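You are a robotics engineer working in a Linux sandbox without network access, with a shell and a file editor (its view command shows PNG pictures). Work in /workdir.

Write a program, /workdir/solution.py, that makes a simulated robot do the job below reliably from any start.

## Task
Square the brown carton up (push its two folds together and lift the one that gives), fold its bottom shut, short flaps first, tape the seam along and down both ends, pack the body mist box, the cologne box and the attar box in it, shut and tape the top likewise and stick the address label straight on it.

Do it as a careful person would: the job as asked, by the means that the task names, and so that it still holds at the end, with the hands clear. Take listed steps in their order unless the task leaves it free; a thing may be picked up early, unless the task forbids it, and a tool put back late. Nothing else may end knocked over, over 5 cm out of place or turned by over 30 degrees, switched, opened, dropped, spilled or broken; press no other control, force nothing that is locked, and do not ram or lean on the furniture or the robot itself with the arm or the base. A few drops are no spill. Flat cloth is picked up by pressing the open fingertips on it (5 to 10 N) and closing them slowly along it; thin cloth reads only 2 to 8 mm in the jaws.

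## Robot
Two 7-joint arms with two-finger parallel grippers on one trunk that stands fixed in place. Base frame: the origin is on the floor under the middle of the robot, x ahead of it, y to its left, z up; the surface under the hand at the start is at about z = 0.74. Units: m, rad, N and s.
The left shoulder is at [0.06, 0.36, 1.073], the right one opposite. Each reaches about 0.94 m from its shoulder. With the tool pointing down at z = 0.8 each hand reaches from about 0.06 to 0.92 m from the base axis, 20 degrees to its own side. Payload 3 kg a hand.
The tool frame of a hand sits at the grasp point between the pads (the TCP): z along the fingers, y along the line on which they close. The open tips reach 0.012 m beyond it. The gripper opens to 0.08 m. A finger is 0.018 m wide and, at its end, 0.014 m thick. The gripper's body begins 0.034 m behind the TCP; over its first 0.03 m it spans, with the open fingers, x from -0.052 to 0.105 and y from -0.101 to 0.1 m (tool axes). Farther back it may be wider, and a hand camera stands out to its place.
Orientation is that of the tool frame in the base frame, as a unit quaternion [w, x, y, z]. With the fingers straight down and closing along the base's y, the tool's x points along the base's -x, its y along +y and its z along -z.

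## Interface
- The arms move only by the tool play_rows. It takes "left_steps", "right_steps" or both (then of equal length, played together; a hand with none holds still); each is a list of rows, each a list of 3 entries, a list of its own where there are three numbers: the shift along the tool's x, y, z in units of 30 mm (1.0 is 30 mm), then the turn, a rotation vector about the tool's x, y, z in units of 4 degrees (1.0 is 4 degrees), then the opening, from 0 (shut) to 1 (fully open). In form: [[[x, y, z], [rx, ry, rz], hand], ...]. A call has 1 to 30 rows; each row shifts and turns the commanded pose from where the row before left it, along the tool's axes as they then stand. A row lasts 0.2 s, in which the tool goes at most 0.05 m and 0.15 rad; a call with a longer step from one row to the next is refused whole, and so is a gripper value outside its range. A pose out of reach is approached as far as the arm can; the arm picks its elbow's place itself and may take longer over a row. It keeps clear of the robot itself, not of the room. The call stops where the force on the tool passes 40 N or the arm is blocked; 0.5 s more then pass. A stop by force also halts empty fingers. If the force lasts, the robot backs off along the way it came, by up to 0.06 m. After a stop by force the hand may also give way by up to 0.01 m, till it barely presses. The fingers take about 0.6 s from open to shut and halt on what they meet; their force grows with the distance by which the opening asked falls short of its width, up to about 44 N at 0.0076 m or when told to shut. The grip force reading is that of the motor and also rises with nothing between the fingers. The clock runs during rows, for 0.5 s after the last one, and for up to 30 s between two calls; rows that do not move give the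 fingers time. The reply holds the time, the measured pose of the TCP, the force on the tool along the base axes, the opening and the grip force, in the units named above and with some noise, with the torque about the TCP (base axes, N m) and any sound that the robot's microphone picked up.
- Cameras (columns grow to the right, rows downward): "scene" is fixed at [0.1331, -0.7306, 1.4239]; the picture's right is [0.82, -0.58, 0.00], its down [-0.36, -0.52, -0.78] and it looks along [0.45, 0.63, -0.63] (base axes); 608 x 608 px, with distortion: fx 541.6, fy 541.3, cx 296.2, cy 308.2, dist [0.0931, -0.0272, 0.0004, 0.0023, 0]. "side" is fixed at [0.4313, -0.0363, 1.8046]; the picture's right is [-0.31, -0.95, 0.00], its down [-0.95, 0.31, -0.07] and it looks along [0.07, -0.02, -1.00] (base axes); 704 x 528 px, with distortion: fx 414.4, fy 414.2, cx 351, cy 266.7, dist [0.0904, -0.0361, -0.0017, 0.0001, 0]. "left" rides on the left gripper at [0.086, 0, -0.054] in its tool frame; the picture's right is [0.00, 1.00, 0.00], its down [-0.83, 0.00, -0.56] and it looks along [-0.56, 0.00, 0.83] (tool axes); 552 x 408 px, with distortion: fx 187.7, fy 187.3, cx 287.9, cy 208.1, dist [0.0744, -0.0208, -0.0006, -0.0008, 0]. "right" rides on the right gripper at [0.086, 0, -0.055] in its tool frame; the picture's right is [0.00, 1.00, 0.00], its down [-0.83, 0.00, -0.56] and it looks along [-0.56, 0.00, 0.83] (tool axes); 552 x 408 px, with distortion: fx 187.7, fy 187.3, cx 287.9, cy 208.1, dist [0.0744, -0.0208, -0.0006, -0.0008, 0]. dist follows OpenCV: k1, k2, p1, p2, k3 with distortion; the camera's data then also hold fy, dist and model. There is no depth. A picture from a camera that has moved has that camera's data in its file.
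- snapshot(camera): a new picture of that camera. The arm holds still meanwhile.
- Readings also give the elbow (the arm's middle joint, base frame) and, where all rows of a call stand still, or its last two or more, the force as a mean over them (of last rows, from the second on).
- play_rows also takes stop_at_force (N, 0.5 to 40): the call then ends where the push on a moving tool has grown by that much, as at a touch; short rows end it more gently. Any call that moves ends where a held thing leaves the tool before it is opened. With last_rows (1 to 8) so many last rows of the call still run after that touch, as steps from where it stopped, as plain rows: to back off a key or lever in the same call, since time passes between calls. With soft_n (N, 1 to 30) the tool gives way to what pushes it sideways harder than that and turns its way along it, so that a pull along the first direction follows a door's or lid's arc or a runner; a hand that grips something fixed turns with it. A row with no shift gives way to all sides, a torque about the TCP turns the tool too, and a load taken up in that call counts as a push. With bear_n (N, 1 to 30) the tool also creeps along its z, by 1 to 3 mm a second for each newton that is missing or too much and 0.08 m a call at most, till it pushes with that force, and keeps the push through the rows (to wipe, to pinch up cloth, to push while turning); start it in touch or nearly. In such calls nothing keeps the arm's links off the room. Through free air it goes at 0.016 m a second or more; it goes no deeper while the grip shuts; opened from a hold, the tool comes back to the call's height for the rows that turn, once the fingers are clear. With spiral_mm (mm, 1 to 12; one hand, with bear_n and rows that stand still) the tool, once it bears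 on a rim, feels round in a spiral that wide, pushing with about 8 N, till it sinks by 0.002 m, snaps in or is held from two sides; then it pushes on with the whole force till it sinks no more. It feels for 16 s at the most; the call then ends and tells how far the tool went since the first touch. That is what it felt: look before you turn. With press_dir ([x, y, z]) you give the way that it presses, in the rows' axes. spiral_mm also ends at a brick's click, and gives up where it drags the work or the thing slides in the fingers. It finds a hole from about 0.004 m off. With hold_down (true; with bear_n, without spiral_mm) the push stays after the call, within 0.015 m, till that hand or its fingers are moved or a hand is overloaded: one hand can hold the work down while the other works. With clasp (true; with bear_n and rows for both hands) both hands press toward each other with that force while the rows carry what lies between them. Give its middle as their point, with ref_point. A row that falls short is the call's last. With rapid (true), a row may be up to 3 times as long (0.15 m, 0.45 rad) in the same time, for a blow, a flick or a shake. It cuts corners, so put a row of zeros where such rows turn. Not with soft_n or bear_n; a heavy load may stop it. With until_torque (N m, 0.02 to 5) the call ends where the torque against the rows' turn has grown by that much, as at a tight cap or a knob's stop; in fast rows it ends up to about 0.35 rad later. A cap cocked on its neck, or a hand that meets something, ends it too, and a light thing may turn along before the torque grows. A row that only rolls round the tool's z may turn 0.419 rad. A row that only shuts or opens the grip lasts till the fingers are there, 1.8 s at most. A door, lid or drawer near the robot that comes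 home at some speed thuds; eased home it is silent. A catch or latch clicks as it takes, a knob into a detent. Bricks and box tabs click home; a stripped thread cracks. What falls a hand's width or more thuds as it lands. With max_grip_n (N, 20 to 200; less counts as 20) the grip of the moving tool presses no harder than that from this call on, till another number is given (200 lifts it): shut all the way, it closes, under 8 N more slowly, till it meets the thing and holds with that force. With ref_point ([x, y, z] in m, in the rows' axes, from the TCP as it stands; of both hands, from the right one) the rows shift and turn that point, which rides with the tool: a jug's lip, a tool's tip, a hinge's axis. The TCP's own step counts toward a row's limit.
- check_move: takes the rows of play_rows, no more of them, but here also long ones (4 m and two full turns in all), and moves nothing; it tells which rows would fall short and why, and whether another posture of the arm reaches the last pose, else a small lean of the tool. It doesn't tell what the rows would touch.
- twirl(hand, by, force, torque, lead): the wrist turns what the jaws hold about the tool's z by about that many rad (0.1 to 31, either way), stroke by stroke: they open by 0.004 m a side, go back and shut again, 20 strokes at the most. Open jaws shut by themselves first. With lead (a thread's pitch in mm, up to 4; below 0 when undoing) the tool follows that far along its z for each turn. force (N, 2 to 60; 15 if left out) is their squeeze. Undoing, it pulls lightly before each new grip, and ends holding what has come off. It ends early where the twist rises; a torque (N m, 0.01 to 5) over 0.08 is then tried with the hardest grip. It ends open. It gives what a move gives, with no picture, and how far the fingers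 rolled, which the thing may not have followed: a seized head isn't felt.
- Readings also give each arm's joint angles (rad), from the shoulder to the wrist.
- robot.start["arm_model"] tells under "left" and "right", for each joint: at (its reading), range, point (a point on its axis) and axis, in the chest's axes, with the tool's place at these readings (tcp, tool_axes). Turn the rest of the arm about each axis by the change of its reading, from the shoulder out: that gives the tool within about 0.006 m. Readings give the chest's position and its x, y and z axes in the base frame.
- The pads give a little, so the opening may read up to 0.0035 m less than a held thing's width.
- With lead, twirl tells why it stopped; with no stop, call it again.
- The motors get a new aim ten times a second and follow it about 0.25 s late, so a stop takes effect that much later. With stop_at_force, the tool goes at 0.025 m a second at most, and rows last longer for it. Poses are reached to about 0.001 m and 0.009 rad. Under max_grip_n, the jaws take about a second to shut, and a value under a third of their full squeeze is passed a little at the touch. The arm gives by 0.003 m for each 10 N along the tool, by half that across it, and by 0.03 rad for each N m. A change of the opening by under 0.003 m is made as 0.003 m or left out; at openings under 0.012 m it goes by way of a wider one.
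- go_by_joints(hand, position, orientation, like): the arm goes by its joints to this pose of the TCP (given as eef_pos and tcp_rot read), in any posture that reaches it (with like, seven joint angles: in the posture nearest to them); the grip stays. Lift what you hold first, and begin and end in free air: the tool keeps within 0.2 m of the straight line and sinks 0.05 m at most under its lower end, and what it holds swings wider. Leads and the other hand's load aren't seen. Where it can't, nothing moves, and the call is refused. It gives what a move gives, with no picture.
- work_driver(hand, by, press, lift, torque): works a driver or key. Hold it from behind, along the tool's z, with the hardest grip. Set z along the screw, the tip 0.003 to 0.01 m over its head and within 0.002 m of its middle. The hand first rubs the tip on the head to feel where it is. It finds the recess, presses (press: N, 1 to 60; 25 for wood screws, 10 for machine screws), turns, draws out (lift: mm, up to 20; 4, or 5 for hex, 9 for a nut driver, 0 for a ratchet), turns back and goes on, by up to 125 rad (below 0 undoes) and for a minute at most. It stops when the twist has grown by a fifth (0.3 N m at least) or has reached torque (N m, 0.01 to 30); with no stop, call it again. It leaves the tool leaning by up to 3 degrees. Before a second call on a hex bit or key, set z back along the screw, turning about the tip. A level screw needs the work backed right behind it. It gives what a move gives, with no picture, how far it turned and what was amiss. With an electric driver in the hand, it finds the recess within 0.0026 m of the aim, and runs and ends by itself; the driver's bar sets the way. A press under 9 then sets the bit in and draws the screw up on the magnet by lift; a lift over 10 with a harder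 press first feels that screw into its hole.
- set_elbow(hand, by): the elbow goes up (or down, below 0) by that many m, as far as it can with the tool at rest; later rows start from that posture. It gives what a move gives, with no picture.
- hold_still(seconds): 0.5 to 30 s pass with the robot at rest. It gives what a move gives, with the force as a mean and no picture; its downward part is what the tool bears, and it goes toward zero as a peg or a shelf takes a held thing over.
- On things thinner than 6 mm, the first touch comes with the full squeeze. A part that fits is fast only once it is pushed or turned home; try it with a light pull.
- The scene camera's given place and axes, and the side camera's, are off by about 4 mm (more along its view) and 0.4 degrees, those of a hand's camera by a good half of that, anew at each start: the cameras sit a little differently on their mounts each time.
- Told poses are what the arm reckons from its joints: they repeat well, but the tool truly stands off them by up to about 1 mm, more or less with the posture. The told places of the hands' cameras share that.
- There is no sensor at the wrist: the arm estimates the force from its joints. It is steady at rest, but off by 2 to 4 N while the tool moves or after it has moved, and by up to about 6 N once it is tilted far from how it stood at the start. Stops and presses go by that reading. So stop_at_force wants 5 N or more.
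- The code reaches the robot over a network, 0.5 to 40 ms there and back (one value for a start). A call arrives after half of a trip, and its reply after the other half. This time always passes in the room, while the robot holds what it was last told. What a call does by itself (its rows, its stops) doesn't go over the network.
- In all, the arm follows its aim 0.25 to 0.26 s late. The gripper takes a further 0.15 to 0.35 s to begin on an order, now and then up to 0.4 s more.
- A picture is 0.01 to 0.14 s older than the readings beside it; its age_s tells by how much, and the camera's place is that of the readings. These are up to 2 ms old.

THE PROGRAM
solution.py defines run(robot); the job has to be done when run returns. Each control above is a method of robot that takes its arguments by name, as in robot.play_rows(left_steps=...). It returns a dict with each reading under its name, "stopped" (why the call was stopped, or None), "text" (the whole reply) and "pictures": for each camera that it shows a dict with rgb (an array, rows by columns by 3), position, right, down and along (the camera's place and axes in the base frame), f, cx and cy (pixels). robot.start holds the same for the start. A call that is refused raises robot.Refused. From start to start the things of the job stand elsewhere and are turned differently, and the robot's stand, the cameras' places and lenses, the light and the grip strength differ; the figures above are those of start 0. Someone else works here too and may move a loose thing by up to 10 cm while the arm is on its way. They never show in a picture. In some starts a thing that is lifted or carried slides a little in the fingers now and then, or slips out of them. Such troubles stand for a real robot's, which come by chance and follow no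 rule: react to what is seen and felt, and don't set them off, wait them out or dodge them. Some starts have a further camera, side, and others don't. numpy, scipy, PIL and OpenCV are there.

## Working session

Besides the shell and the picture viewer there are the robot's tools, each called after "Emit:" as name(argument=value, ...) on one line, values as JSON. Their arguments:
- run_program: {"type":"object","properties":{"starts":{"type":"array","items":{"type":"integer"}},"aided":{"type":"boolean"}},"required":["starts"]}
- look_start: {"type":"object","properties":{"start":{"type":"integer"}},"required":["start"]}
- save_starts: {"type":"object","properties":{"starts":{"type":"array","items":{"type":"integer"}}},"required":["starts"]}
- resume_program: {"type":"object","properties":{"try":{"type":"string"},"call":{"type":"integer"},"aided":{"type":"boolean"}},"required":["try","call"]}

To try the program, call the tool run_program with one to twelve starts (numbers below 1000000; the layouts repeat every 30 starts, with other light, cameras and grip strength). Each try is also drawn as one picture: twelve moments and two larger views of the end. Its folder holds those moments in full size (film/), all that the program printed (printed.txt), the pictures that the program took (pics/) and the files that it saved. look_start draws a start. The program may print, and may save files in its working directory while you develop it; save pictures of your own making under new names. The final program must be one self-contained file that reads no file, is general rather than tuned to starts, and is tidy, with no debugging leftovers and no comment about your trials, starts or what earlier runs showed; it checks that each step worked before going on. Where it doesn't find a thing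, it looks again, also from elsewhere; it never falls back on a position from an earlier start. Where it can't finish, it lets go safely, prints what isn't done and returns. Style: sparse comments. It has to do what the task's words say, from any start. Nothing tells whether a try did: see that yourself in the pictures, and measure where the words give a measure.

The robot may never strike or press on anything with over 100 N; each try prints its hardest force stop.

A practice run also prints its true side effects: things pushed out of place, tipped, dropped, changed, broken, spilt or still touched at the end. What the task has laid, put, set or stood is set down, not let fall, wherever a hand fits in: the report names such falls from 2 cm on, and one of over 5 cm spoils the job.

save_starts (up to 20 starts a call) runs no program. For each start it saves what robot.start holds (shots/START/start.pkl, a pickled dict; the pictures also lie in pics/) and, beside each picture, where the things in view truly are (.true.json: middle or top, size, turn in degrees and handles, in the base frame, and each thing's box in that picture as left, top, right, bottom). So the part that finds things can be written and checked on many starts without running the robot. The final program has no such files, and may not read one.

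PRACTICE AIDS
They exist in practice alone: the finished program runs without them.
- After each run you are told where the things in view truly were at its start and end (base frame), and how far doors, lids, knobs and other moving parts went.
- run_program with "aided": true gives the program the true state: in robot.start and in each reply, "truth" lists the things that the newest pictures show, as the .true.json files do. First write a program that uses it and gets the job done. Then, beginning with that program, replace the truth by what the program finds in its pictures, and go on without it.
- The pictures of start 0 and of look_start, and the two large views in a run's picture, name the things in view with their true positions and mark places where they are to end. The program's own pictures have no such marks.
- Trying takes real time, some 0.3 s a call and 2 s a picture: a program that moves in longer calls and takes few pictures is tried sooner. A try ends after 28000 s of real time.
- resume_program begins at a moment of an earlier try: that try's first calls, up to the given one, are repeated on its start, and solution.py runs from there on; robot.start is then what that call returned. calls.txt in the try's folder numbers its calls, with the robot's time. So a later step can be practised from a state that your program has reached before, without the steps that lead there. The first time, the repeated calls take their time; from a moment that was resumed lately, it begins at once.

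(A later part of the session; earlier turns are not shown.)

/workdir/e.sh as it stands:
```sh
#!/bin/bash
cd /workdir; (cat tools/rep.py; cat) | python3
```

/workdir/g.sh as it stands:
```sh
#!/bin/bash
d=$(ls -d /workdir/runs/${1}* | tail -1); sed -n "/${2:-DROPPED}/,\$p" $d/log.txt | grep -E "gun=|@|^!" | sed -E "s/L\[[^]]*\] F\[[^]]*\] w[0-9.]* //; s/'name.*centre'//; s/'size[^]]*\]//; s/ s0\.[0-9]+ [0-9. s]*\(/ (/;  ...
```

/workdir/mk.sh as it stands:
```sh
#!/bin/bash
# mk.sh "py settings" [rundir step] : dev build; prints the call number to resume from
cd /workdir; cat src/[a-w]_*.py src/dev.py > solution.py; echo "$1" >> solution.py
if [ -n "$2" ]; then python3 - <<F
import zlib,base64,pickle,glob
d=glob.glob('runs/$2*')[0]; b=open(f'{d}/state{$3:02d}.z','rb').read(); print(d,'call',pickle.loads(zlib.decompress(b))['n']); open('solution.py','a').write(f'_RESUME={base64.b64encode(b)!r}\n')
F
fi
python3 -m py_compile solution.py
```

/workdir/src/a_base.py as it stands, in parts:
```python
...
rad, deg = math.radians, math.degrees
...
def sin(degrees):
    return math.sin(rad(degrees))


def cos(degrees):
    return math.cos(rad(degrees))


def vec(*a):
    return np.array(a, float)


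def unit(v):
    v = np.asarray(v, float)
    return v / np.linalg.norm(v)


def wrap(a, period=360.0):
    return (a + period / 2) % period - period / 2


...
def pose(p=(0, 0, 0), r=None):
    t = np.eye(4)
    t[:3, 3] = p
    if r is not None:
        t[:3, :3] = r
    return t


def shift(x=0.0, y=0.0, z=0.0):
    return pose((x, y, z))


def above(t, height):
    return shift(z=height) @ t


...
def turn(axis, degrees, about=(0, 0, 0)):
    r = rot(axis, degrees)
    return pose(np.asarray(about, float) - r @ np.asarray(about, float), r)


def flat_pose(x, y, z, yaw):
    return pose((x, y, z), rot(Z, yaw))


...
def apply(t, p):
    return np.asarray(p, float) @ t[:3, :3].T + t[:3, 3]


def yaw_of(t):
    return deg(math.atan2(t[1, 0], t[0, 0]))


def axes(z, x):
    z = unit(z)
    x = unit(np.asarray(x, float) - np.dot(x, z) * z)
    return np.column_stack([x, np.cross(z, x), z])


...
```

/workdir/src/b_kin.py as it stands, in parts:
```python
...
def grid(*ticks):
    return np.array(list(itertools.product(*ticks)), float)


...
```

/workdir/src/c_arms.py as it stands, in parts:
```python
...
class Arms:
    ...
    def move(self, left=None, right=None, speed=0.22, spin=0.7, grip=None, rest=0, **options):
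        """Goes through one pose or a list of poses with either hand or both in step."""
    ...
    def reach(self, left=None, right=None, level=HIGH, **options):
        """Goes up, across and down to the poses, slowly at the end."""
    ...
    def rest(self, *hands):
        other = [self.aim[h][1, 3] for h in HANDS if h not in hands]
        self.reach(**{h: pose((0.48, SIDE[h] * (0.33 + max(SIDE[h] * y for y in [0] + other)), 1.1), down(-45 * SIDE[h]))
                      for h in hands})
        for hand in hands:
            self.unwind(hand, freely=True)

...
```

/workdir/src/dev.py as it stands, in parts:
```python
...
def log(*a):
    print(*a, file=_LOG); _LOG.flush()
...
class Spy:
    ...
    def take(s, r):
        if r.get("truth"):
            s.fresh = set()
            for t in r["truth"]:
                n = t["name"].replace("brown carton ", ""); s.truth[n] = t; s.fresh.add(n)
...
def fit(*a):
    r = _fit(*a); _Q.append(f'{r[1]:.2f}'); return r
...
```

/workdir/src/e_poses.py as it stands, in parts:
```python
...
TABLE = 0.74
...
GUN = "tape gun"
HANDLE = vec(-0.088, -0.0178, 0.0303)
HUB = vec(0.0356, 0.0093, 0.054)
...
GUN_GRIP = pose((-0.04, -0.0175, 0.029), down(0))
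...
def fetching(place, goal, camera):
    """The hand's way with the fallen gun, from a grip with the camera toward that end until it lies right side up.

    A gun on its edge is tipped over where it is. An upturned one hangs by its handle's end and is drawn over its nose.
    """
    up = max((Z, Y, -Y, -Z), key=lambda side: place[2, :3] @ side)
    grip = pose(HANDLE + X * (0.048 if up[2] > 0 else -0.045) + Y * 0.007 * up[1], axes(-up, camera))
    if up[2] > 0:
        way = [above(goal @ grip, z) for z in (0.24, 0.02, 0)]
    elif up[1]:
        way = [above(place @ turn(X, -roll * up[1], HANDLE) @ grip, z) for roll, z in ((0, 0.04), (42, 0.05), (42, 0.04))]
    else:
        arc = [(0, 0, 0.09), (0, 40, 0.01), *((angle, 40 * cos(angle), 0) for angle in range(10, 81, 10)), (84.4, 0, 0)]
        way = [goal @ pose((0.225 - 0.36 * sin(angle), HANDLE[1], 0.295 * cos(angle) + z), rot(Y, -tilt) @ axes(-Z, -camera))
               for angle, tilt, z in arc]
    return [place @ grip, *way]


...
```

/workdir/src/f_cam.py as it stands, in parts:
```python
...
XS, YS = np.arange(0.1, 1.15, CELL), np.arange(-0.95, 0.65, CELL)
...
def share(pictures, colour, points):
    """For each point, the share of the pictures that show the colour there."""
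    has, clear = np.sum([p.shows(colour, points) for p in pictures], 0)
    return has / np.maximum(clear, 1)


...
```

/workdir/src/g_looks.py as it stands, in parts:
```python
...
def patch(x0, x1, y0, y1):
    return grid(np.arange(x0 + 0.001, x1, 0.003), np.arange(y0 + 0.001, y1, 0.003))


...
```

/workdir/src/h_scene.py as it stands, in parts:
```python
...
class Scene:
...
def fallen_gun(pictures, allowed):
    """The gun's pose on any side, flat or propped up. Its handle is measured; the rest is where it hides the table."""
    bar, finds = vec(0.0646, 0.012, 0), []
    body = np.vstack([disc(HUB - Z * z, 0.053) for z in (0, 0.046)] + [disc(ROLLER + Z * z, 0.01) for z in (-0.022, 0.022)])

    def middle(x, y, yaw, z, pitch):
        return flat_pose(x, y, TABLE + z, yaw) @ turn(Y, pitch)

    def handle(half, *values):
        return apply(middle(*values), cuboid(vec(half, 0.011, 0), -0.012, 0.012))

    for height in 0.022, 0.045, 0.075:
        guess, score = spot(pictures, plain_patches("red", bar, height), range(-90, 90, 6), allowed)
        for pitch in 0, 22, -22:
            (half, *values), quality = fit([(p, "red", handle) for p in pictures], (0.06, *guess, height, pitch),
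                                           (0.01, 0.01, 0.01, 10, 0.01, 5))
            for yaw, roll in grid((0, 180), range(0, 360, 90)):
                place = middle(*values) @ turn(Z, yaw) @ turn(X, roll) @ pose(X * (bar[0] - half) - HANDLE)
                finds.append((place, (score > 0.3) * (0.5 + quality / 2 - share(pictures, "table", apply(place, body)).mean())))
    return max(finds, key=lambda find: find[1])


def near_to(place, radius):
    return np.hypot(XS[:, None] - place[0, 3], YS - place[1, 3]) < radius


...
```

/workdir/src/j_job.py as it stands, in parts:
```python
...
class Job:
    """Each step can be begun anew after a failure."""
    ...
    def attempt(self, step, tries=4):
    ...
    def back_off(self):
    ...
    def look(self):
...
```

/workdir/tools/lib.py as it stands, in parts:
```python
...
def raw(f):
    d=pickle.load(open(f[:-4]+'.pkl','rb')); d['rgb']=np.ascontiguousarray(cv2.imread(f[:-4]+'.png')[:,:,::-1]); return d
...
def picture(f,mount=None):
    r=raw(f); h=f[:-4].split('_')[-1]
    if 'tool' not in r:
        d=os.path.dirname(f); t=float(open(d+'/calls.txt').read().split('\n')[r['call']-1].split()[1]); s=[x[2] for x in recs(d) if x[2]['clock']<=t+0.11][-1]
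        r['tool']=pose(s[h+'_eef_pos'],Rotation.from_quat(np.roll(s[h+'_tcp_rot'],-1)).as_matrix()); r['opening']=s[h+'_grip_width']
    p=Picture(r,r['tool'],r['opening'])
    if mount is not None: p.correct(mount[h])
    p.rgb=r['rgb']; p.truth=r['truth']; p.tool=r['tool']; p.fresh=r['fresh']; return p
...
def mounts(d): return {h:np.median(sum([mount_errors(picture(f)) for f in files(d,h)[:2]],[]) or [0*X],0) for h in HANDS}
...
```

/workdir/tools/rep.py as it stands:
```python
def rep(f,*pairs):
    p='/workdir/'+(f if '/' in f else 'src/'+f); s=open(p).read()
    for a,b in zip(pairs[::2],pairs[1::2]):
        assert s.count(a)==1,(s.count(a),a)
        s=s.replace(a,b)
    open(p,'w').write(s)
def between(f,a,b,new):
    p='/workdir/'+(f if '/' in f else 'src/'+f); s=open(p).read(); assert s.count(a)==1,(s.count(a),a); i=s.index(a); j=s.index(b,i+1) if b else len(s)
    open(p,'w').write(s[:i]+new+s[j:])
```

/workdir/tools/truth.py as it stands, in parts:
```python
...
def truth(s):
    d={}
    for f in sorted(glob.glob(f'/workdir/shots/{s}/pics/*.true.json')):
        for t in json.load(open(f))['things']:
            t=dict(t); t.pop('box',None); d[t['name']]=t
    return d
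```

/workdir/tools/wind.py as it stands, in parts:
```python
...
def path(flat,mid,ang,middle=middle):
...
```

View /workdir/tmp/a.png

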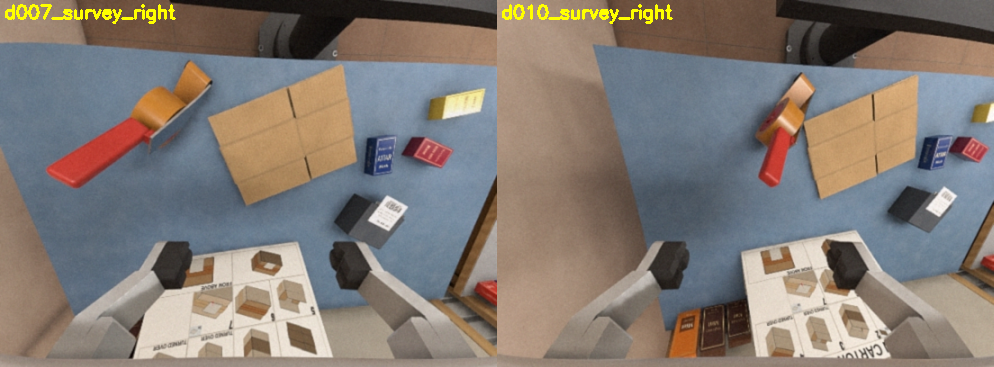

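```bash
cd /workdir && ./e.sh <<'E'
between('h_scene.py','    for height in 0.022, 0.045, 0.075:','    return max(finds, key','''    for height, pitch in (0.025, 0), (0.045, -22), (0.05, 0), (0.075, 20), (0.12, 28), (0.165, 50):
        patches = [("red", weight / 3, height - x * sin(pitch), (patch(-0.021, 0.021, -0.01, 0.01) + (x, y)) * (cos(pitch), 1))
                   for x in (-0.043, 0, 0.043) for y, weight in ((0, 1), (0.028, -0.5), (-0.028, -0.5))]
        guess, score = spot(pictures, patches, range(-180, 180, 6), allowed)
        (half, *values), quality = fit([(p, "red", handle) for p in pictures], (0.06, *guess, height, pitch),
                                       (0.01, 0.01, 0.01, 10, 0.01, 5))
        for yaw, roll in grid((0, 180), range(0, 360, 90)):
            place = middle(*values) @ turn(Z, yaw) @ turn(X, roll) @ pose(X * (0.0646 - half) - HANDLE)
            finds.append((place, (score > 0.35) * (quality - share(pictures, "table", apply(place, body)).mean())))
''')
rep('h_scene.py','''    bar, finds = vec(0.0646, 0.012, 0), []
''','''    finds = []
''')
between('e_poses.py','    up = max((Z, Y, -Y, -Z)','    else:\n        arc =','''    side = round(place[2, 2])
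    grip = pose(HANDLE + X * (0.048 if side > 0 else -0.045), axes(-Z * (side or 1), camera))
    if side > 0:
        way = [above(goal @ grip, z) for z in (0.24, 0.02, 0)]
    elif side == 0:
        end, along = apply(place, grip[:3, 3]), unit(np.cross(place[:3, 2], Z))
        grip = pose(end + Z * 0.007, axes(-Z, along * camera[0]))
        return [above(turn(along, roll, vec(*end[:2], TABLE)) @ grip, z) for roll, z in ((0, 0), (0, 0.03), (42, 0.055), (42, 0.045))]
''')
E
sed -n '/^def fetching/,/^def box_grip/p' src/e_poses.py; grep -n "^def turn" -A4 src/a_base.py; cat > tools/evalg.py <<'E'
import sys; sys.path.insert(0,'/workdir/tools'); exec(open('/workdir/tools/lib.py').read())
_s,_f=spot,fit
def spot(*a):
    r=_s(*a); Q.append(round(float(r[1]),2)); return r
def show(d,fs):
    global Q,T; Q=[]; T=[]
    m=mounts(d); ps=[picture(f[:-4]+'.pkl',m) for f in fs]; t=raw(fs[-1][:-4]+'.pkl')['truth']['red tape gun']; t0=time.time()
    P,q=fallen_gun(ps,(XS[:,None]>0.23)&(YS<0.3)&(XS[:,None]<0.95))
    print(d[5:8],len(fs),max(Q),f'q{q:.2f}',((apply(P,Z*.029)-t['centre'])*1000).round(),round(wrap(yaw_of(P)-t['yaw'])),round(deg(math.acos(P[2,2]))),t['tilt'],P[2,:2].round(2),f'{time.time()-t0:.0f}s',flush=True)
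G=lambda d,p:sorted(glob.glob(f'runs/{d}/d*{p}*.png'))
for d in '052_start5','054_start5': show('runs/'+d,G(d,'find_lost')[-8:][:4])
d='056_start5'; fs=G(d,'survey.find_lost'); show('runs/'+d,fs[:4]); show('runs/'+d,fs[4:8]); show('runs/'+d,G(d,'survey.fetch')[-2:])
for d,p,a,b in [('058_start27','survey.find_lost',0,8),('058_start27','survey.find_lost',8,16),('059_start27','survey.find_lost',0,8),*[('060_start27','survey.find_lost',k,k+8) for k in (0,8,16,24)],('061_start27','survey_',0,4),('061_start27','survey.find_lost',0,8),('060_start27','survey.fetch',0,4)]: show('runs/'+d,G(d,p)[a:b])
E
OMP_NUM_THREADS=1 python3 tools/evalg.py
```

```text
def fetching(place, goal, camera):
    """The hand's way with the fallen gun, from a grip with the camera toward that end until it lies right side up.

    A gun on its edge is tipped over where it is. An upturned one hangs by its handle's end and is drawn over its nose.
    """
    side = round(place[2, 2])
    grip = pose(HANDLE + X * (0.048 if side > 0 else -0.045), axes(-Z * (side or 1), camera))
    if side > 0:
        way = [above(goal @ grip, z) for z in (0.24, 0.02, 0)]
    elif side == 0:
        end, along = apply(place, grip[:3, 3]), unit(np.cross(place[:3, 2], Z))
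        grip = pose(end + Z * 0.007, axes(-Z, along * camera[0]))
        return [above(turn(along, roll, vec(*end[:2], TABLE)) @ grip, z) for roll, z in ((0, 0), (0, 0.03), (42, 0.055), (42, 0.045))]
    else:
        arc = [(0, 0, 0.09), (0, 40, 0.01), *((angle, 40 * cos(angle), 0) for angle in range(10, 81, 10)), (84.4, 0, 0)]
        way = [goal @ pose((0.225 - 0.36 * sin(angle), HANDLE[1], 0.295 * cos(angle) + z), rot(Y, -tilt) @ axes(-Z, -camera))
               for angle, tilt, z in arc]
    return [place @ grip, *way]


def box_grip(offset=0.036, roll=0, pitch=0):
68:def turn(axis, degrees, about=(0, 0, 0)):
69-    r = rot(axis, degrees)
70-    return pose(np.asarray(about, float) - r @ np.asarray(about, float), r)
71-
72-
--
95:def turn_between(a, b):
96-    return Rotation.from_matrix(a[:3, :3].T @ b[:3, :3]).as_rotvec()
97-
98-
99-def blend(a, b, f):
052 4 0.74 q0.54 [-3. -4. 15.] -1 12 24 [-0.21  0.  ] 16s
054 4 0.78 q0.81 [ 0. -0. -2.] 0 178 176 [0.03 0.  ] 17s
056 4 0.94 q0.91 [0. 1. 2.] 0 1 0 [0.01 0.  ] 17s
056 4 0.79 q0.62 [4. 2. 3.] 0 90 90 [0.11 0.99] 14s
056 2 0.95 q0.40 [-5. 11. 55.] 5 90 90 [-0.74  0.68] 17s
058 8 0.68 q0.82 [-1.  3.  5.] 1 2 0 [0.03 0.  ] 19s
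058 8 0.6 q0.84 [ 91. 118.  91.] -179 27 90 [0.45 0.  ] 18s
059 8 0.85 q0.45 [115.  30.  67.] 172 43 90 [-0.69  0.  ] 17s
060 8 0.93 q0.29 [-1. -4. 17.] -1 90 90 [ 0.48 -0.88] 14s
060 8 0.76 q0.62 [-6. -4.  1.] -2 90 88 [0.07 1.  ] 17s
060 8 0.65 q0.45 [-4.  3. -2.] 3 90 90 [-0.77 -0.64] 19s
060 8 0.62 q0.63 [-3.  1. -3.] 2 90 90 [-0.48 -0.88] 18s
061 4 0.83 q0.46 [-1. -4.  0.] 2 90 90 [-0.77 -0.64] 17s
061 8 0.83 q0.48 [-0. -5. -0.] 2 90 90 [-0.77 -0.63] 18s
060 4 0.88 q0.70 [ -54. -179.    2.] -180 3 0 [-0.04 -0.  ] 17s
```

```bash
cd /workdir && ./e.sh <<'E'
rep('h_scene.py','''            finds.append((place, (score > 0.35) * (quality - share(pictures, "table", apply(place, body)).mean())))
''','''            card, table = (share(pictures, colour, apply(place, body)).mean() for colour in ("card", "table"))
            finds.append((place, (score > 0.45) * ((score + quality + card) / 2 - table)))
''')
E
sed -i 's/^d=.056_start5.; fs/d="056_start5"; fs/' tools/evalg.py; OMP_NUM_THREADS=1 python3 tools/evalg.py
```

```text
052 4 0.74 q0.74 [-3. -4. 15.] -1 12 24 [-0.21  0.  ] 13s
054 4 0.78 q0.93 [-0. -0. -3.] 0 178 176 [0.03 0.  ] 15s
056 4 0.94 q1.09 [ 1.  1. -2.] -1 1 0 [-0.03 -0.  ] 18s
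056 4 0.79 q0.74 [1. 3. 7.] 1 90 90 [0.16 0.99] 15s
056 2 0.95 q0.82 [-5. 11. 55.] 5 90 90 [-0.74  0.68] 12s
058 8 0.68 q0.90 [-1.  2.  5.] 1 2 0 [0.03 0.  ] 19s
058 8 0.6 q0.92 [ 2. -2. -3.] 1 90 90 [-0.45 -0.89] 15s
059 8 0.85 q0.71 [115.  30.  67.] 172 43 90 [-0.69  0.  ] 13s
060 8 0.93 q0.67 [-2. -5. 18.] -2 90 90 [ 0.48 -0.88] 17s
060 8 0.76 q0.90 [-6. -4.  1.] -2 90 88 [0.07 1.  ] 14s
060 8 0.65 q0.72 [-4.  3. -2.] 3 90 90 [-0.77 -0.64] 13s
060 8 0.62 q0.78 [-3.  1. -3.] 2 90 90 [-0.48 -0.88] 18s
061 4 0.83 q0.75 [-1. -4.  0.] 2 90 90 [-0.77 -0.64] 17s
061 8 0.83 q0.77 [-0. -5. -0.] 2 90 90 [-0.77 -0.63] 19s
060 4 0.88 q0.88 [-3.  1. 10.] 0 3 0 [0.04 0.  ] 17s
```

```bash
cd /workdir && cat > tmp/hook.py <<'E'
_fetching = fetching; _WRONG = [0]
def fetching(place, goal, camera):
    if _WRONG[0] and abs(place[2, 2]) < 0.5: place = place @ turn(X, 180, HANDLE)
    elif abs(place[2, 2]) > 0.5: _WRONG[0] = 0
    return _fetching(place, goal, camera)
def _droptest(job):
    arms = job.arms; job.look(); arms.rest(*HANDS)
    for roll, pitch, yaw, x, y, z, wrong in (0, 104, -120, .56, -.52, 0.165, 1), (0, 100, -110, .56, -.55, 0.165, 0), (0, 104, 90, .5, -.66, 0.165, 1):
        try:
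            job.take(R, GUN, lambda: GUN_GRIP, 0.06, (0.017, 0.027), 200); home = job.homes[GUN]
            T = flat_pose(x, y, TABLE + z, yaw) @ turn(X, roll) @ turn(Y, pitch) @ GUN_GRIP
            arms.reach(right=T); arms.grip([R], 0.08); arms.move(right=T @ shift(z=-0.12)); _WRONG[0] = wrong
            log('@DROPPED', roll, job.arms.robot.truth['red tape gun'])
        except Failed as e: log('!PREP', str(e)[:60]); arms.grip([R], 0.08)
        job.loads.clear(); job.lost = [GUN]; job.back_off()
        try: job.attempt(job.find_lost, 2)
        except Failed as e: log('!GAVEUP', e); return
Job.steps = lambda self: [('drop', lambda: _droptest(self))]
E
./mk.sh "_FAILS=3
$(cat tmp/hook.py)"
```

```text
(no output)
```

Emit:
run_program(starts=[27], aided=true)

```text
start 27: the program ran to its end; ended at 682 s after 262 calls; force stops 0; side effects: none; picture: runs/062_start27/film.png
truly, at the start (base frame, m): brown carton middle [0.42, -0.178, 0.742], turned -66.0 degrees; body mist box middle [0.481, 0.156, 0.758], turned -20.0 degrees; brown carton inside top [0.379, -0.196, 0.813], turned -66.0 degrees; cologne box middle [0.364, 0.192, 0.758], turned -170.0 degrees; attar box middle [0.486, 0.021, 0.758], turned 97.0 degrees; address label middle [0.634, 0.032, 0.815], turned -118.0 degrees; brown carton back top flap middle [0.556, -0.269, 0.751], turned to 0.0 degrees (shut 90.0, open 0.0); label feeder middle [0.672, 0.012, 0.777], turned -118.0 degrees; brown carton right top flap middle [0.565, -0.298, 0.744], turned to -0.0 degrees (shut 90.0, open 0.0); brown carton back wall middle [0.478, -0.305, 0.751], turned to 178.0 degrees (shut 90.0, open 0.0); brown carton right wall middle [0.49, -0.333, 0.744], turned to 2.0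 degrees (shut 90.0, open 0.0); brown carton front top flap middle [0.498, -0.142, 0.742], turned to 0.0 degrees (shut 90.0, open 0.0); brown carton left top flap middle [0.482, -0.116, 0.748], turned to 0.0 degrees (shut 90.0, open 0.0); carton leaflet middle [0.869, -0.384, 0.873], turned -86.0 degrees; brown carton left wall middle [0.407, -0.15, 0.748], turned to 2.0 degrees (shut 90.0, open 0.0); brown carton back bottom flap middle [0.399, -0.341, 0.751], turned to 0.0 degrees (shut 90.0, open 0.0)
truly, at the end (base frame, m): brown carton middle [0.422, -0.129, 0.742], turned -76.0 degrees; body mist box middle [0.481, 0.156, 0.758], turned -20.0 degrees; brown carton inside top [0.379, -0.14, 0.813], turned -76.0 degrees; cologne box middle [0.364, 0.192, 0.758], turned -170.0 degrees; attar box middle [0.486, 0.021, 0.758], turned 97.0 degrees; address label middle [0.634, 0.032, 0.815], turned -118.0 degrees; brown carton back wall middle [0.456, -0.265, 0.751], turned to 178.0 degrees (shut 90.0, open 0.0); brown carton right wall middle [0.464, -0.294, 0.744], turned to 2.0 degrees (shut 90.0, open 0.0); brown carton back top flap middle [0.54, -0.244, 0.751], turned to 0.0 degrees (shut 90.0, open 0.0); brown carton right top flap middle [0.544, -0.274, 0.744], turned to 0.1 degrees (shut 90.0, open 0.0); brown carton back bottom flap middle [0.373, -0.286, 0.751], turned to 0.0 degrees (shut 90.0, open 0.0); brown carton right bottom flap middle [0.384, -0.314, 0.744], turned to 0.1 degrees (shut 90.0, open 0.0); red tape gun middle [0.575, -0.542, 0.769], turned -3.0 degrees; brown carton front top flap middle [0.506, -0.108, 0.742], turned to 0.0 degrees (shut 90.0, open 0.0); brown carton front bottom flap middle [0.338, -0.15, 0.742], turned to -0.0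 degrees (shut 90.0, open 0.0); brown carton left wall middle [0.415, -0.1, 0.748], turned to 2.0 degrees (shut 90.0, open 0.0)
truly, parts that move: brown carton back top flap turns from 90 (shut) to 0 (open) degrees: 0 at the start, 0 to 0 on the way, 0 at the end; brown carton right top flap turns from 90 (shut) to 0 (open) degrees: -0 at the start, -0 to 0.1 on the way, 0.1 at the end; brown carton back wall turns from 90 (shut) to 0 (open) degrees: 178 at the start, 178 to 178 on the way, 178 at the end; brown carton right wall turns from 90 (shut) to 0 (open) degrees: 2 at the start, 2 to 2 on the way, 2 at the end; brown carton front top flap turns from 90 (shut) to 0 (open) degrees: 0 at the start, 0 to 0 on the way, 0 at the end; brown carton left top flap turns from 90 (shut) to 0 (open) degrees: 0 at the start, 0 to 0 on the way, 0 at the end; brown carton left wall turns from 90 (shut) to 0 (open) degrees: 2 at the start, 2 to 2 on the way, 2 at the end; brown carton back bottom flap turns from 90 (shut) to 0 (open) degrees: 0 at the start, 0 to 0 on the way, 0 at the end
```

```bash
cd /workdir && ./g.sh 062 | head -60
```

```text
@DROPPED 0 {: [0.497, -0.544, 0.817], , 'yaw': 83.0, 'tilt': 90, 
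#22 back_off R[0.448,-0.677,0.898] F[2,-1,-2] w0.08 | gun=[482,-618,789]y80t90
@see tape gun (0.507,-0.625,81) err 25,-6,0.7
#45 fetch_gun R[0.456,-0.744,0.794] F[0,0,-2] w0.034 | gun=[477,-615,796]y81t90
#47 fetch_gun R[0.439,-0.742,0.815] F[0,0,-6] w0.033 | gun=[466,-614,807]y86t132
#48 fetch_gun R[0.439,-0.742,0.805] F[-2,-2,0] w0.033 | gun=[466,-613,800]y86t132
#49 fetch_gun R[0.439,-0.742,0.805] F[-2,-1,0] w0.08 | gun=[428,-616,767]y101t176
@see tape gun (0.477,-0.820,-80) err 48,-204,-0.8
#66 fetch_gun R[0.423,-0.693,0.819] F[-1,-1,-2] w0.021 | gun=[426,-619,782]y101t172
#68 fetch_gun R[0.391,-0.700,0.831] F[0,-1,-5] w0.021 | gun=[417,-623,811]y95t143
#69 fetch_gun R[0.391,-0.699,0.822] F[1,-1,-3] w0.021 | gun=[415,-621,805]y95t144
#70 fetch_gun R[0.391,-0.7,0.821] F[-1,0,-2] w0.08 | gun=[435,-624,767]y100t176
#72 survey.fetch_gun/J R[0.391,-0.7,1.049] F[1,0,0] w0.08 | gun=[433,-625,767]y100t175
#74 survey.fetch_gun R[0.488,-0.350,1.124] F[0,0,0] w0.08 | gun=[431,-626,768]y99t174
#80 survey.fetch_gun R[0.469,-0.634,1.128] F[-1,-1,-1] w0.08 | gun=[429,-627,768]y99t174
@see tape gun (0.432,-0.632,98) err 3,-5,-0.7
#82 fetch_gun R[0.433,-0.762,1.050] F[0,-1,2] w0.08 | gun=[422,-631,767]y98t175
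#86 grasp.fetch_gun R[0.433,-0.761,0.757] F[0,0,2] w0.022 | gun=[425,-632,767]y101t176
#87 fetch_gun R[0.434,-0.761,1.125] F[-2,0,-3] w0.022 | gun=[446,-728,992]y99t104
#88 fetch_gun R[0.711,-0.362,1.124] F[-2,0,-4] w0.022 | gun=[688,-367,989]y-124t98
#89 fetch_gun R[0.612,-0.513,0.996] F[0,0,2] w0.022 | eaflet=[874,-385,873]y-87t0 gun=[641,-440,878]y56t57
#90 fetch_gun R[0.515,-0.658,0.791] F[-2,-1,0] w0.022 | gun=[580,-530,776]y56t3
#91 fetch_gun R[0.515,-0.658,0.771] F[-1,-2,6] w0.022 | gun=[580,-530,771]y56t2
#92 fetch_gun R[0.515,-0.658,0.771] F[-1,-1,2] w0.08 | gun=[579,-530,769]y57t0
@see tape gun (0.576,-0.531,57) err -3,-1,0.3
#107 grasp.fetch_gun R[0.568,-0.573,0.770] F[-3,0,4] w0.022 | gun=[576,-529,769]y57t0
#108 fetch_gun R[0.569,-0.573,1.009] F[-1,1,-4] w0.022 | gun=[577,-529,1007]y57t0
#109 fetch_gun R[0.531,-0.556,1.009] F[0,-1,-4] w0.022 | gun=[574,-541,1008]y-3t1
#110 fetch_gun R[0.532,-0.555,0.789] F[0,1,-5] w0.022 | gun=[574,-540,788]y-3t1
#111 fetch_gun R[0.531,-0.555,0.770] F[-1,0,-1] w0.022 | gun=[574,-540,769]y-3t0
@see tape gun (0.571,-0.542,-4) err -3,-1,0.2
@see tape gun (0.574,-0.541,-4) err -0,0,0.1
@still_there 32 tape gun right 0.97 True
#130 take R[0.532,-0.554,0.788] F[-1,-1,-4] w0.022 | gun=[574,-539,789]y-4t0
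#131  R[0.532,-0.555,1.048] F[-1,0,-4] w0.022 | gun=[575,-540,1050]y-4t0
#132  R[0.531,-0.577,1.049] F[0,-2,-5] w0.022 | gun=[550,-578,1008]y70t100
#133  R[0.531,-0.576,0.938] F[1,-1,-5] w0.022 | gun=[550,-577,897]y70t100
#134  R[0.531,-0.576,0.938] F[1,-2,-1] w0.08 | gun=[445,-531,827]y159t90
#135  R[0.491,-0.687,0.917] F[3,-1,0] w0.08 | gun=[442,-530,827]y159t90
@DROPPED 0 {: [0.442, -0.53, 0.827], , 'yaw': 159.0, 'tilt': 90, 
@see tape gun (0.454,-0.505,156) err 12,25,-3.1
#158 grasp.fetch_gun R[0.508,-0.560,0.944] F[-1,-2,0] w0.034 | gun=[441,-531,827]y156t90
#159 fetch_gun R[0.508,-0.560,0.974] F[0,0,-5] w0.034 | gun=[444,-532,854]y156t90
#161 fetch_gun R[0.565,-0.434,0.946] F[0,-1,-4] w0.034 | gun=[467,-477,857]y-166t48
#162 fetch_gun R[0.565,-0.434,0.936] F[-1,0,-3] w0.034 | gun=[467,-478,847]y-166t48
#163 fetch_gun R[0.564,-0.434,0.936] F[-2,0,0] w0.08 | gun=[497,-466,769]y-163t0
@see tape gun (0.495,-0.469,-162) err -2,-3,0.7
#178 grasp.fetch_gun R[0.528,-0.440,0.772] F[-2,-1,0] w0.022 | gun=[498,-468,769]y-162t0
#179 fetch_gun R[0.528,-0.439,1.009] F[-2,-1,-4] w0.022 | gun=[498,-468,1006]y-162t0
#180 fetch_gun R[0.528,-0.533,1.009] F[-3,-1,-4] w0.022 | gun=[569,-540,1004]y-34t2
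#181 fetch_gun R[0.528,-0.534,0.789] F[0,0,-4] w0.022 | gun=[569,-540,785]y-33t2
#182 fetch_gun R[0.529,-0.534,0.772] F[-2,-1,6] w0.022 | gun=[569,-540,769]y-33t0
#183 fetch_gun R[0.529,-0.534,0.772] F[0,-1,0] w0.079 | gun=[571,-540,769]y-33t0
@see tape gun (0.568,-0.541,-34) err -3,-1,-1.0
#197 grasp.fetch_gun R[0.524,-0.533,0.769] F[0,-1,0] w0.022 | gun=[569,-543,769]y-34t0
#198 fetch_gun R[0.524,-0.534,1.008] F[-1,-1,-5] w0.022 | gun=[570,-543,1008]y-34t1
#199 fetch_gun R[0.531,-0.557,1.009] F[-1,-1,-5] w0.022 | gun=[576,-542,1010]y-4t1
#200 fetch_gun R[0.530,-0.556,0.788] F[-2,0,-3] w0.022 | gun=[574,-542,789]y-3t1
#201 fetch_gun R[0.530,-0.556,0.769] F[-1,-1,-2] w0.022 | gun=[575,-541,770]y-3t1
@see tape gun (0.570,-0.541,-3) err -4,-0,-0.3
```

```bash
cd /workdir && ./e.sh <<'E'
rep('h_scene.py','''            finds.append((place, (score > 0.45) * ((score + quality + card) / 2 - table)))
''','''            likely = score > 0.45 and allowed[near_to(place @ pose(HUB), 0.02)].any()
            finds.append((place, likely * ((score + quality + card) / 2 - table)))
''')
E
cp -r src bak/src_062; nproc; OMP_NUM_THREADS=1 timeout 500 python3 tools/dry.py 4 6 8 > tmp/dry.txt 2>&1; tail -20 tmp/dry.txt | cut -c1-220; ./mk.sh "_FAILS=6; _PEEK=(3,8,11)"
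```

```text
2
== 4 near 0.27 t=820 calls=398 pics=59 jumps=22 cpu=34 b(0.42,0.04,-144)0.6 e(0.42,0.04,-136)1.0 p(0.49,0.13,-144)1.0 t(0.47,0.16,-176)0.8 t(0.45,0.10,-84)1.0
  3.fold_long:476<shut l.q4=0.00
  3.shut:455 l.body-K=2
  10.shut:455 l.body-K=2
== 6 near 0.32 t=812 calls=399 pics=59 jumps=23 cpu=35 b(0.49,-0.08,-152)0.8 e(0.49,-0.05,-144)1.0 p(0.54,0.07,-152)1.0 t(0.55,0.07,-184)1.0 t(0.53,0.07,-84)1.0
  3.shut:455 l.body-K=2
  10.shut:455 l.body-K=2
== 8 near 0.33 t=807 calls=398 pics=59 jumps=21 cpu=23 b(0.49,-0.08,-152)0.8 e(0.52,-0.08,-144)1.0 p(0.52,0.10,-144)1.0 t(0.46,0.10,-168)0.9 t(0.51,0.10,-84)1.0
  3.shut:455 l.body-K=2
  10.shut:455 l.body-K=2
```

Emit:
run_program(starts=[64,66,68,70,71,72,73,74,75,76], aided=true)

```text
start 64: the program ran to its end; ended at 959 s after 513 calls; force stops 0; side effects: none; picture: runs/063_start64/film.png
truly, at the start (base frame, m): brown carton middle [0.492, -0.206, 0.742], turned -82.0 degrees; body mist box middle [0.388, 0.175, 0.758], turned -53.0 degrees; brown carton inside top [0.448, -0.212, 0.813], turned -82.0 degrees; cologne box middle [0.43, 0.029, 0.758], turned 114.0 degrees; attar box middle [0.596, 0.15, 0.758], turned -88.0 degrees; address label middle [0.607, 0.028, 0.815], turned -112.0 degrees; brown carton back top flap middle [0.596, -0.333, 0.751], turned to 0.0 degrees (shut 90.0, open 0.0); brown carton front top flap middle [0.578, -0.195, 0.742], turned to 0.0 degrees (shut 90.0, open 0.0); brown carton left top flap middle [0.57, -0.165, 0.748], turned to 0.0 degrees (shut 90.0, open 0.0); brown carton right top flap middle [0.597, -0.364, 0.744], turned to -0.0 degrees (shut 90.0, open 0.0); brown carton back wall middle [0.511, -0.345, 0.751], turned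 to 178.0 degrees (shut 90.0, open 0.0); brown carton left wall middle [0.488, -0.176, 0.748], turned to 2.0 degrees (shut 90.0, open 0.0); brown carton right wall middle [0.515, -0.375, 0.744], turned to 2.0 degrees (shut 90.0, open 0.0); label feeder middle [0.647, 0.011, 0.777], turned -112.0 degrees; carton leaflet middle [0.931, -0.256, 0.873], turned -89.0 degrees; brown carton back bottom flap middle [0.425, -0.357, 0.751], turned to 0.0 degrees (shut 90.0, open 0.0)
truly, at the end (base frame, m): brown carton middle [0.482, 0.09, 0.792], turned -176.0 degrees; body mist box middle [0.423, 0.164, 0.765], turned 1.0 degrees; brown carton inside top [0.477, 0.161, 0.748], turned -176.0 degrees; cologne box middle [0.533, 0.167, 0.765], turned 8.0 degrees; attar box middle [0.476, 0.176, 0.761], turned -177.0 degrees; address label middle [0.483, 0.13, 0.845], turned -88.0 degrees; brown carton back top flap middle [0.476, 0.197, 0.843], turned to 90.3 degrees (shut 90.0, open 0.0); brown carton left top flap middle [0.544, 0.166, 0.839], turned to 89.9 degrees (shut 90.0, open 0.0); brown carton right top flap middle [0.412, 0.157, 0.839], turned to 89.9 degrees (shut 90.0, open 0.0); brown carton back wall middle [0.473, 0.233, 0.792], turned to 89.8 degrees (shut 90.0, open 0.0); brown carton front top flap middle [0.48, 0.125, 0.843], turned to 90.3 degrees (shut 90.0, open 0.0); brown carton left wall middle [0.579, 0.168, 0.792], turned to 90.2 degrees (shut 90.0, open 0.0); brown carton right wall middle [0.376, 0.155, 0.792], turned to 90.2 degrees (shut 90.0, open 0.0); brown carton back bottom flap middle [0.476, 0.197, 0.742], turned to 90.0 degrees (shut 90.0, open 0.0); brown carton left bottom flap middle [0.544, 0.166, 0.745], turned to 89.7 degrees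 (shut 90.0, open 0.0); brown carton front bottom flap middle [0.48, 0.125, 0.742], turned to 90.0 degrees (shut 90.0, open 0.0)
truly, parts that move: brown carton back top flap turns from 90 (shut) to 0 (open) degrees: 0 at the start, -79.6 to 90.3 on the way, 90.3 at the end; brown carton front top flap turns from 90 (shut) to 0 (open) degrees: 0 at the start, -77.9 to 90.3 on the way, 90.3 at the end; brown carton left top flap turns from 90 (shut) to 0 (open) degrees: 0 at the start, -97.2 to 140.7 on the way, 89.9 at the end; brown carton right top flap turns from 90 (shut) to 0 (open) degrees: -0 at the start, -98 to 137.2 on the way, 89.9 at the end; brown carton back wall turns from 90 (shut) to 0 (open) degrees: 178 at the start, 45 to 178 on the way, 89.8 at the end; brown carton left wall turns from 90 (shut) to 0 (open) degrees: 2 at the start, 2 to 135 on the way, 90.2 at the end; brown carton right wall turns from 90 (shut) to 0 (open) degrees: 2 at the start, 2 to 135 on the way, 90.2 at the end; brown carton back bottom flap turns from 90 (shut) to 0 (open) degrees: 0 at the start, -0.3 to 90.4 on the way, 90 at the end

start 66: the program ran to its end; ended at 1013 s after 538 calls; force stops 0; side effects: none; picture: runs/063_start66/film.png
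truly, at the start (base frame, m): brown carton middle [0.495, -0.24, 0.742], turned -90.0 degrees; body mist box middle [0.556, -0.054, 0.758], turned -161.0 degrees; brown carton inside top [0.45, -0.24, 0.813], turned -90.0 degrees; cologne box middle [0.635, 0.081, 0.758], turned -140.0 degrees; attar box middle [0.374, 0.044, 0.758], turned -153.0 degrees; address label middle [0.688, -0.11, 0.815], turned -90.0 degrees; brown carton left wall middle [0.495, -0.21, 0.748], turned to 2.0 degrees (shut 90.0, open 0.0); brown carton left bottom flap middle [0.413, -0.21, 0.748], turned to 0.0 degrees (shut 90.0, open 0.0); brown carton front bottom flap middle [0.409, -0.24, 0.742], turned to 0.0 degrees (shut 90.0, open 0.0); brown carton back wall middle [0.495, -0.38, 0.751], turned to 178.0 degrees (shut 90.0, open 0.0); brown carton back bottom flap middle [0.409, -0.38, 0.751], turned to 0.0 degrees (shut 90.0, open 0.0); brown carton left top flap middle [0.577, -0.21, 0.748], turned to 0.0 degrees (shut 90.0, open 0.0); brown carton front top flap middle [0.581, -0.24, 0.742], turned to 0.0 degrees (shut 90.0, open 0.0); brown carton back top flap middle [0.581, -0.38, 0.751], turned to 0.0 degrees (shut 90.0, open 0.0); label feeder middle [0.731, -0.11, 0.777], turned -90.0 degrees
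truly, at the end (base frame, m): brown carton middle [0.551, -0.001, 0.792], turned 175.0 degrees; body mist box middle [0.502, 0.081, 0.765], turned -6.0 degrees; brown carton inside top [0.556, 0.071, 0.748], turned 175.0 degrees; cologne box middle [0.611, 0.066, 0.765], turned -179.0 degrees; attar box middle [0.554, 0.076, 0.761], turned -6.0 degrees; address label middle [0.555, 0.036, 0.845], turned -96.0 degrees; brown carton back top flap middle [0.559, 0.107, 0.843], turned to 90.3 degrees (shut 90.0, open 0.0); brown carton right top flap middle [0.49, 0.076, 0.839], turned to 90.0 degrees (shut 90.0, open 0.0); brown carton back wall middle [0.562, 0.142, 0.792], turned to 90.1 degrees (shut 90.0, open 0.0); brown carton right wall middle [0.455, 0.079, 0.792], turned to 89.9 degrees (shut 90.0, open 0.0); brown carton left top flap middle [0.622, 0.065, 0.839], turned to 90.0 degrees (shut 90.0, open 0.0); brown carton front top flap middle [0.553, 0.035, 0.843], turned to 90.3 degrees (shut 90.0, open 0.0); brown carton back bottom flap middle [0.559, 0.107, 0.742], turned to 90.0 degrees (shut 90.0, open 0.0); brown carton left wall middle [0.658, 0.063, 0.792], turned to 89.9 degrees (shut 90.0, open 0.0)
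truly, parts that move: brown carton left wall turns from 90 (shut) to 0 (open) degrees: 2 at the start, 2 to 135 on the way, 89.9 at the end; brown carton left bottom flap turns from 90 (shut) to 0 (open) degrees: 0 at the start, 0 to 152.4 on the way, 89.7 at the end; brown carton front bottom flap turns from 90 (shut) to 0 (open) degrees: 0 at the start, 0 to 90.3 on the way, 90.1 at the end; brown carton back wall turns from 90 (shut) to 0 (open) degrees: 178 at the start, 45 to 178 on the way, 90.1 at the end; brown carton back bottom flap turns from 90 (shut) to 0 (open) degrees: 0 at the start, -0.1 to 90.3 on the way, 90 at the end; brown carton left top flap turns from 90 (shut) to 0 (open) degrees: 0 at the start, -97.4 to 140.7 on the way, 90 at the end; brown carton front top flap turns from 90 (shut) to 0 (open) degrees: 0 at the start, -78.3 to 90.3 on the way, 90.3 at the end; brown carton back top flap turns from 90 (shut) to 0 (open) degrees: 0 at the start, -78.7 to 90.3 on the way, 90.3 at the end

start 68: the program ran to its end; ended at 936 s after 508 calls; force stops 0; side effects: body mist box was let fall 2 cm into its place; cologne box was let fall 2 cm into its place; attar box was let fall 2 cm into its place; picture: runs/063_start68/film.png
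truly, at the start (base frame, m): brown carton middle [0.495, -0.09, 0.742], turned -90.0 degrees; body mist box middle [0.387, 0.097, 0.758], turned -73.0 degrees; brown carton inside top [0.45, -0.09, 0.813], turned -90.0 degrees; cologne box middle [0.598, 0.15, 0.758], turned 178.0 degrees; attar box middle [0.449, 0.232, 0.758], turned -26.0 degrees; address label middle [0.688, 0.04, 0.815], turned -90.0 degrees; brown carton back wall middle [0.495, -0.23, 0.751], turned to 178.0 degrees (shut 90.0, open 0.0); brown carton back top flap middle [0.581, -0.23, 0.751], turned to 0.0 degrees (shut 90.0, open 0.0); brown carton right wall middle [0.495, -0.26, 0.744], turned to 2.0 degrees (shut 90.0, open 0.0); brown carton right top flap middle [0.577, -0.26, 0.744], turned to -0.0 degrees (shut 90.0, open 0.0); brown carton back bottom flap middle [0.409, -0.23, 0.751], turned to 0.0 degrees (shut 90.0, open 0.0); brown carton front top flap middle [0.581, -0.09, 0.742], turned to 0.0 degrees (shut 90.0, open 0.0); brown carton right bottom flap middle [0.412, -0.26, 0.744], turned to -0.0 degrees (shut 90.0, open 0.0); brown carton left wall middle [0.495, -0.06, 0.748], turned to 2.0 degrees (shut 90.0, open 0.0); brown carton left top flap middle [0.577, -0.06, 0.748], turned to 0.0 degrees (shut 90.0, open 0.0); brown carton front bottom flap middle [0.409, -0.09, 0.742], turned to 0.0 degrees (shut 90.0, open 0.0)
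truly, at the end (base frame, m): brown carton middle [0.474, 0.03, 0.792], turned -168.0 degrees; body mist box middle [0.406, 0.096, 0.765], turned -170.0 degrees; brown carton inside top [0.459, 0.1, 0.748], turned -168.0 degrees; cologne box middle [0.515, 0.114, 0.765], turned 17.0 degrees; attar box middle [0.458, 0.113, 0.761], turned 13.0 degrees; address label middle [0.468, 0.071, 0.845], turned -79.0 degrees; brown carton back top flap middle [0.452, 0.136, 0.843], turned to 90.3 degrees (shut 90.0, open 0.0); brown carton left top flap middle [0.524, 0.115, 0.839], turned to 89.9 degrees (shut 90.0, open 0.0); brown carton back wall middle [0.445, 0.171, 0.792], turned to 89.7 degrees (shut 90.0, open 0.0); brown carton right top flap middle [0.395, 0.087, 0.839], turned to 89.9 degrees (shut 90.0, open 0.0); brown carton front top flap middle [0.466, 0.065, 0.843], turned to 90.3 degrees (shut 90.0, open 0.0); brown carton left wall middle [0.559, 0.122, 0.792], turned to 90.3 degrees (shut 90.0, open 0.0); red tape gun middle [0.575, -0.508, 0.769], turned 7.0 degrees; brown carton back bottom flap middle [0.452, 0.136, 0.742], turned to 90.0 degrees (shut 90.0, open 0.0); brown carton right wall middle [0.36, 0.08, 0.792], turned to 90.3 degrees (shut 90.0, open 0.0); brown carton left bottom flap middle [0.524, 0.115, 0.745], turned to 89.7 degrees (shut 90.0, open 0.0)
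truly, parts that move: brown carton back wall turns from 90 (shut) to 0 (open) degrees: 178 at the start, 45 to 178 on the way, 89.7 at the end; brown carton back top flap turns from 90 (shut) to 0 (open) degrees: 0 at the start, -79.6 to 90.3 on the way, 90.3 at the end; brown carton right wall turns from 90 (shut) to 0 (open) degrees: 2 at the start, 2 to 135 on the way, 90.3 at the end; brown carton right top flap turns from 90 (shut) to 0 (open) degrees: -0 at the start, -99 to 140.8 on the way, 89.9 at the end; brown carton back bottom flap turns from 90 (shut) to 0 (open) degrees: 0 at the start, -1.3 to 90.4 on the way, 90 at the end; brown carton front top flap turns from 90 (shut) to 0 (open) degrees: 0 at the start, -78.6 to 90.4 on the way, 90.3 at the end; brown carton right bottom flap turns from 90 (shut) to 0 (open) degrees: -0 at the start, -0 to 154.6 on the way, 89.8 at the end; brown carton left wall turns from 90 (shut) to 0 (open) degrees: 2 at the start, 2 to 135 on the way, 90.3 at the end

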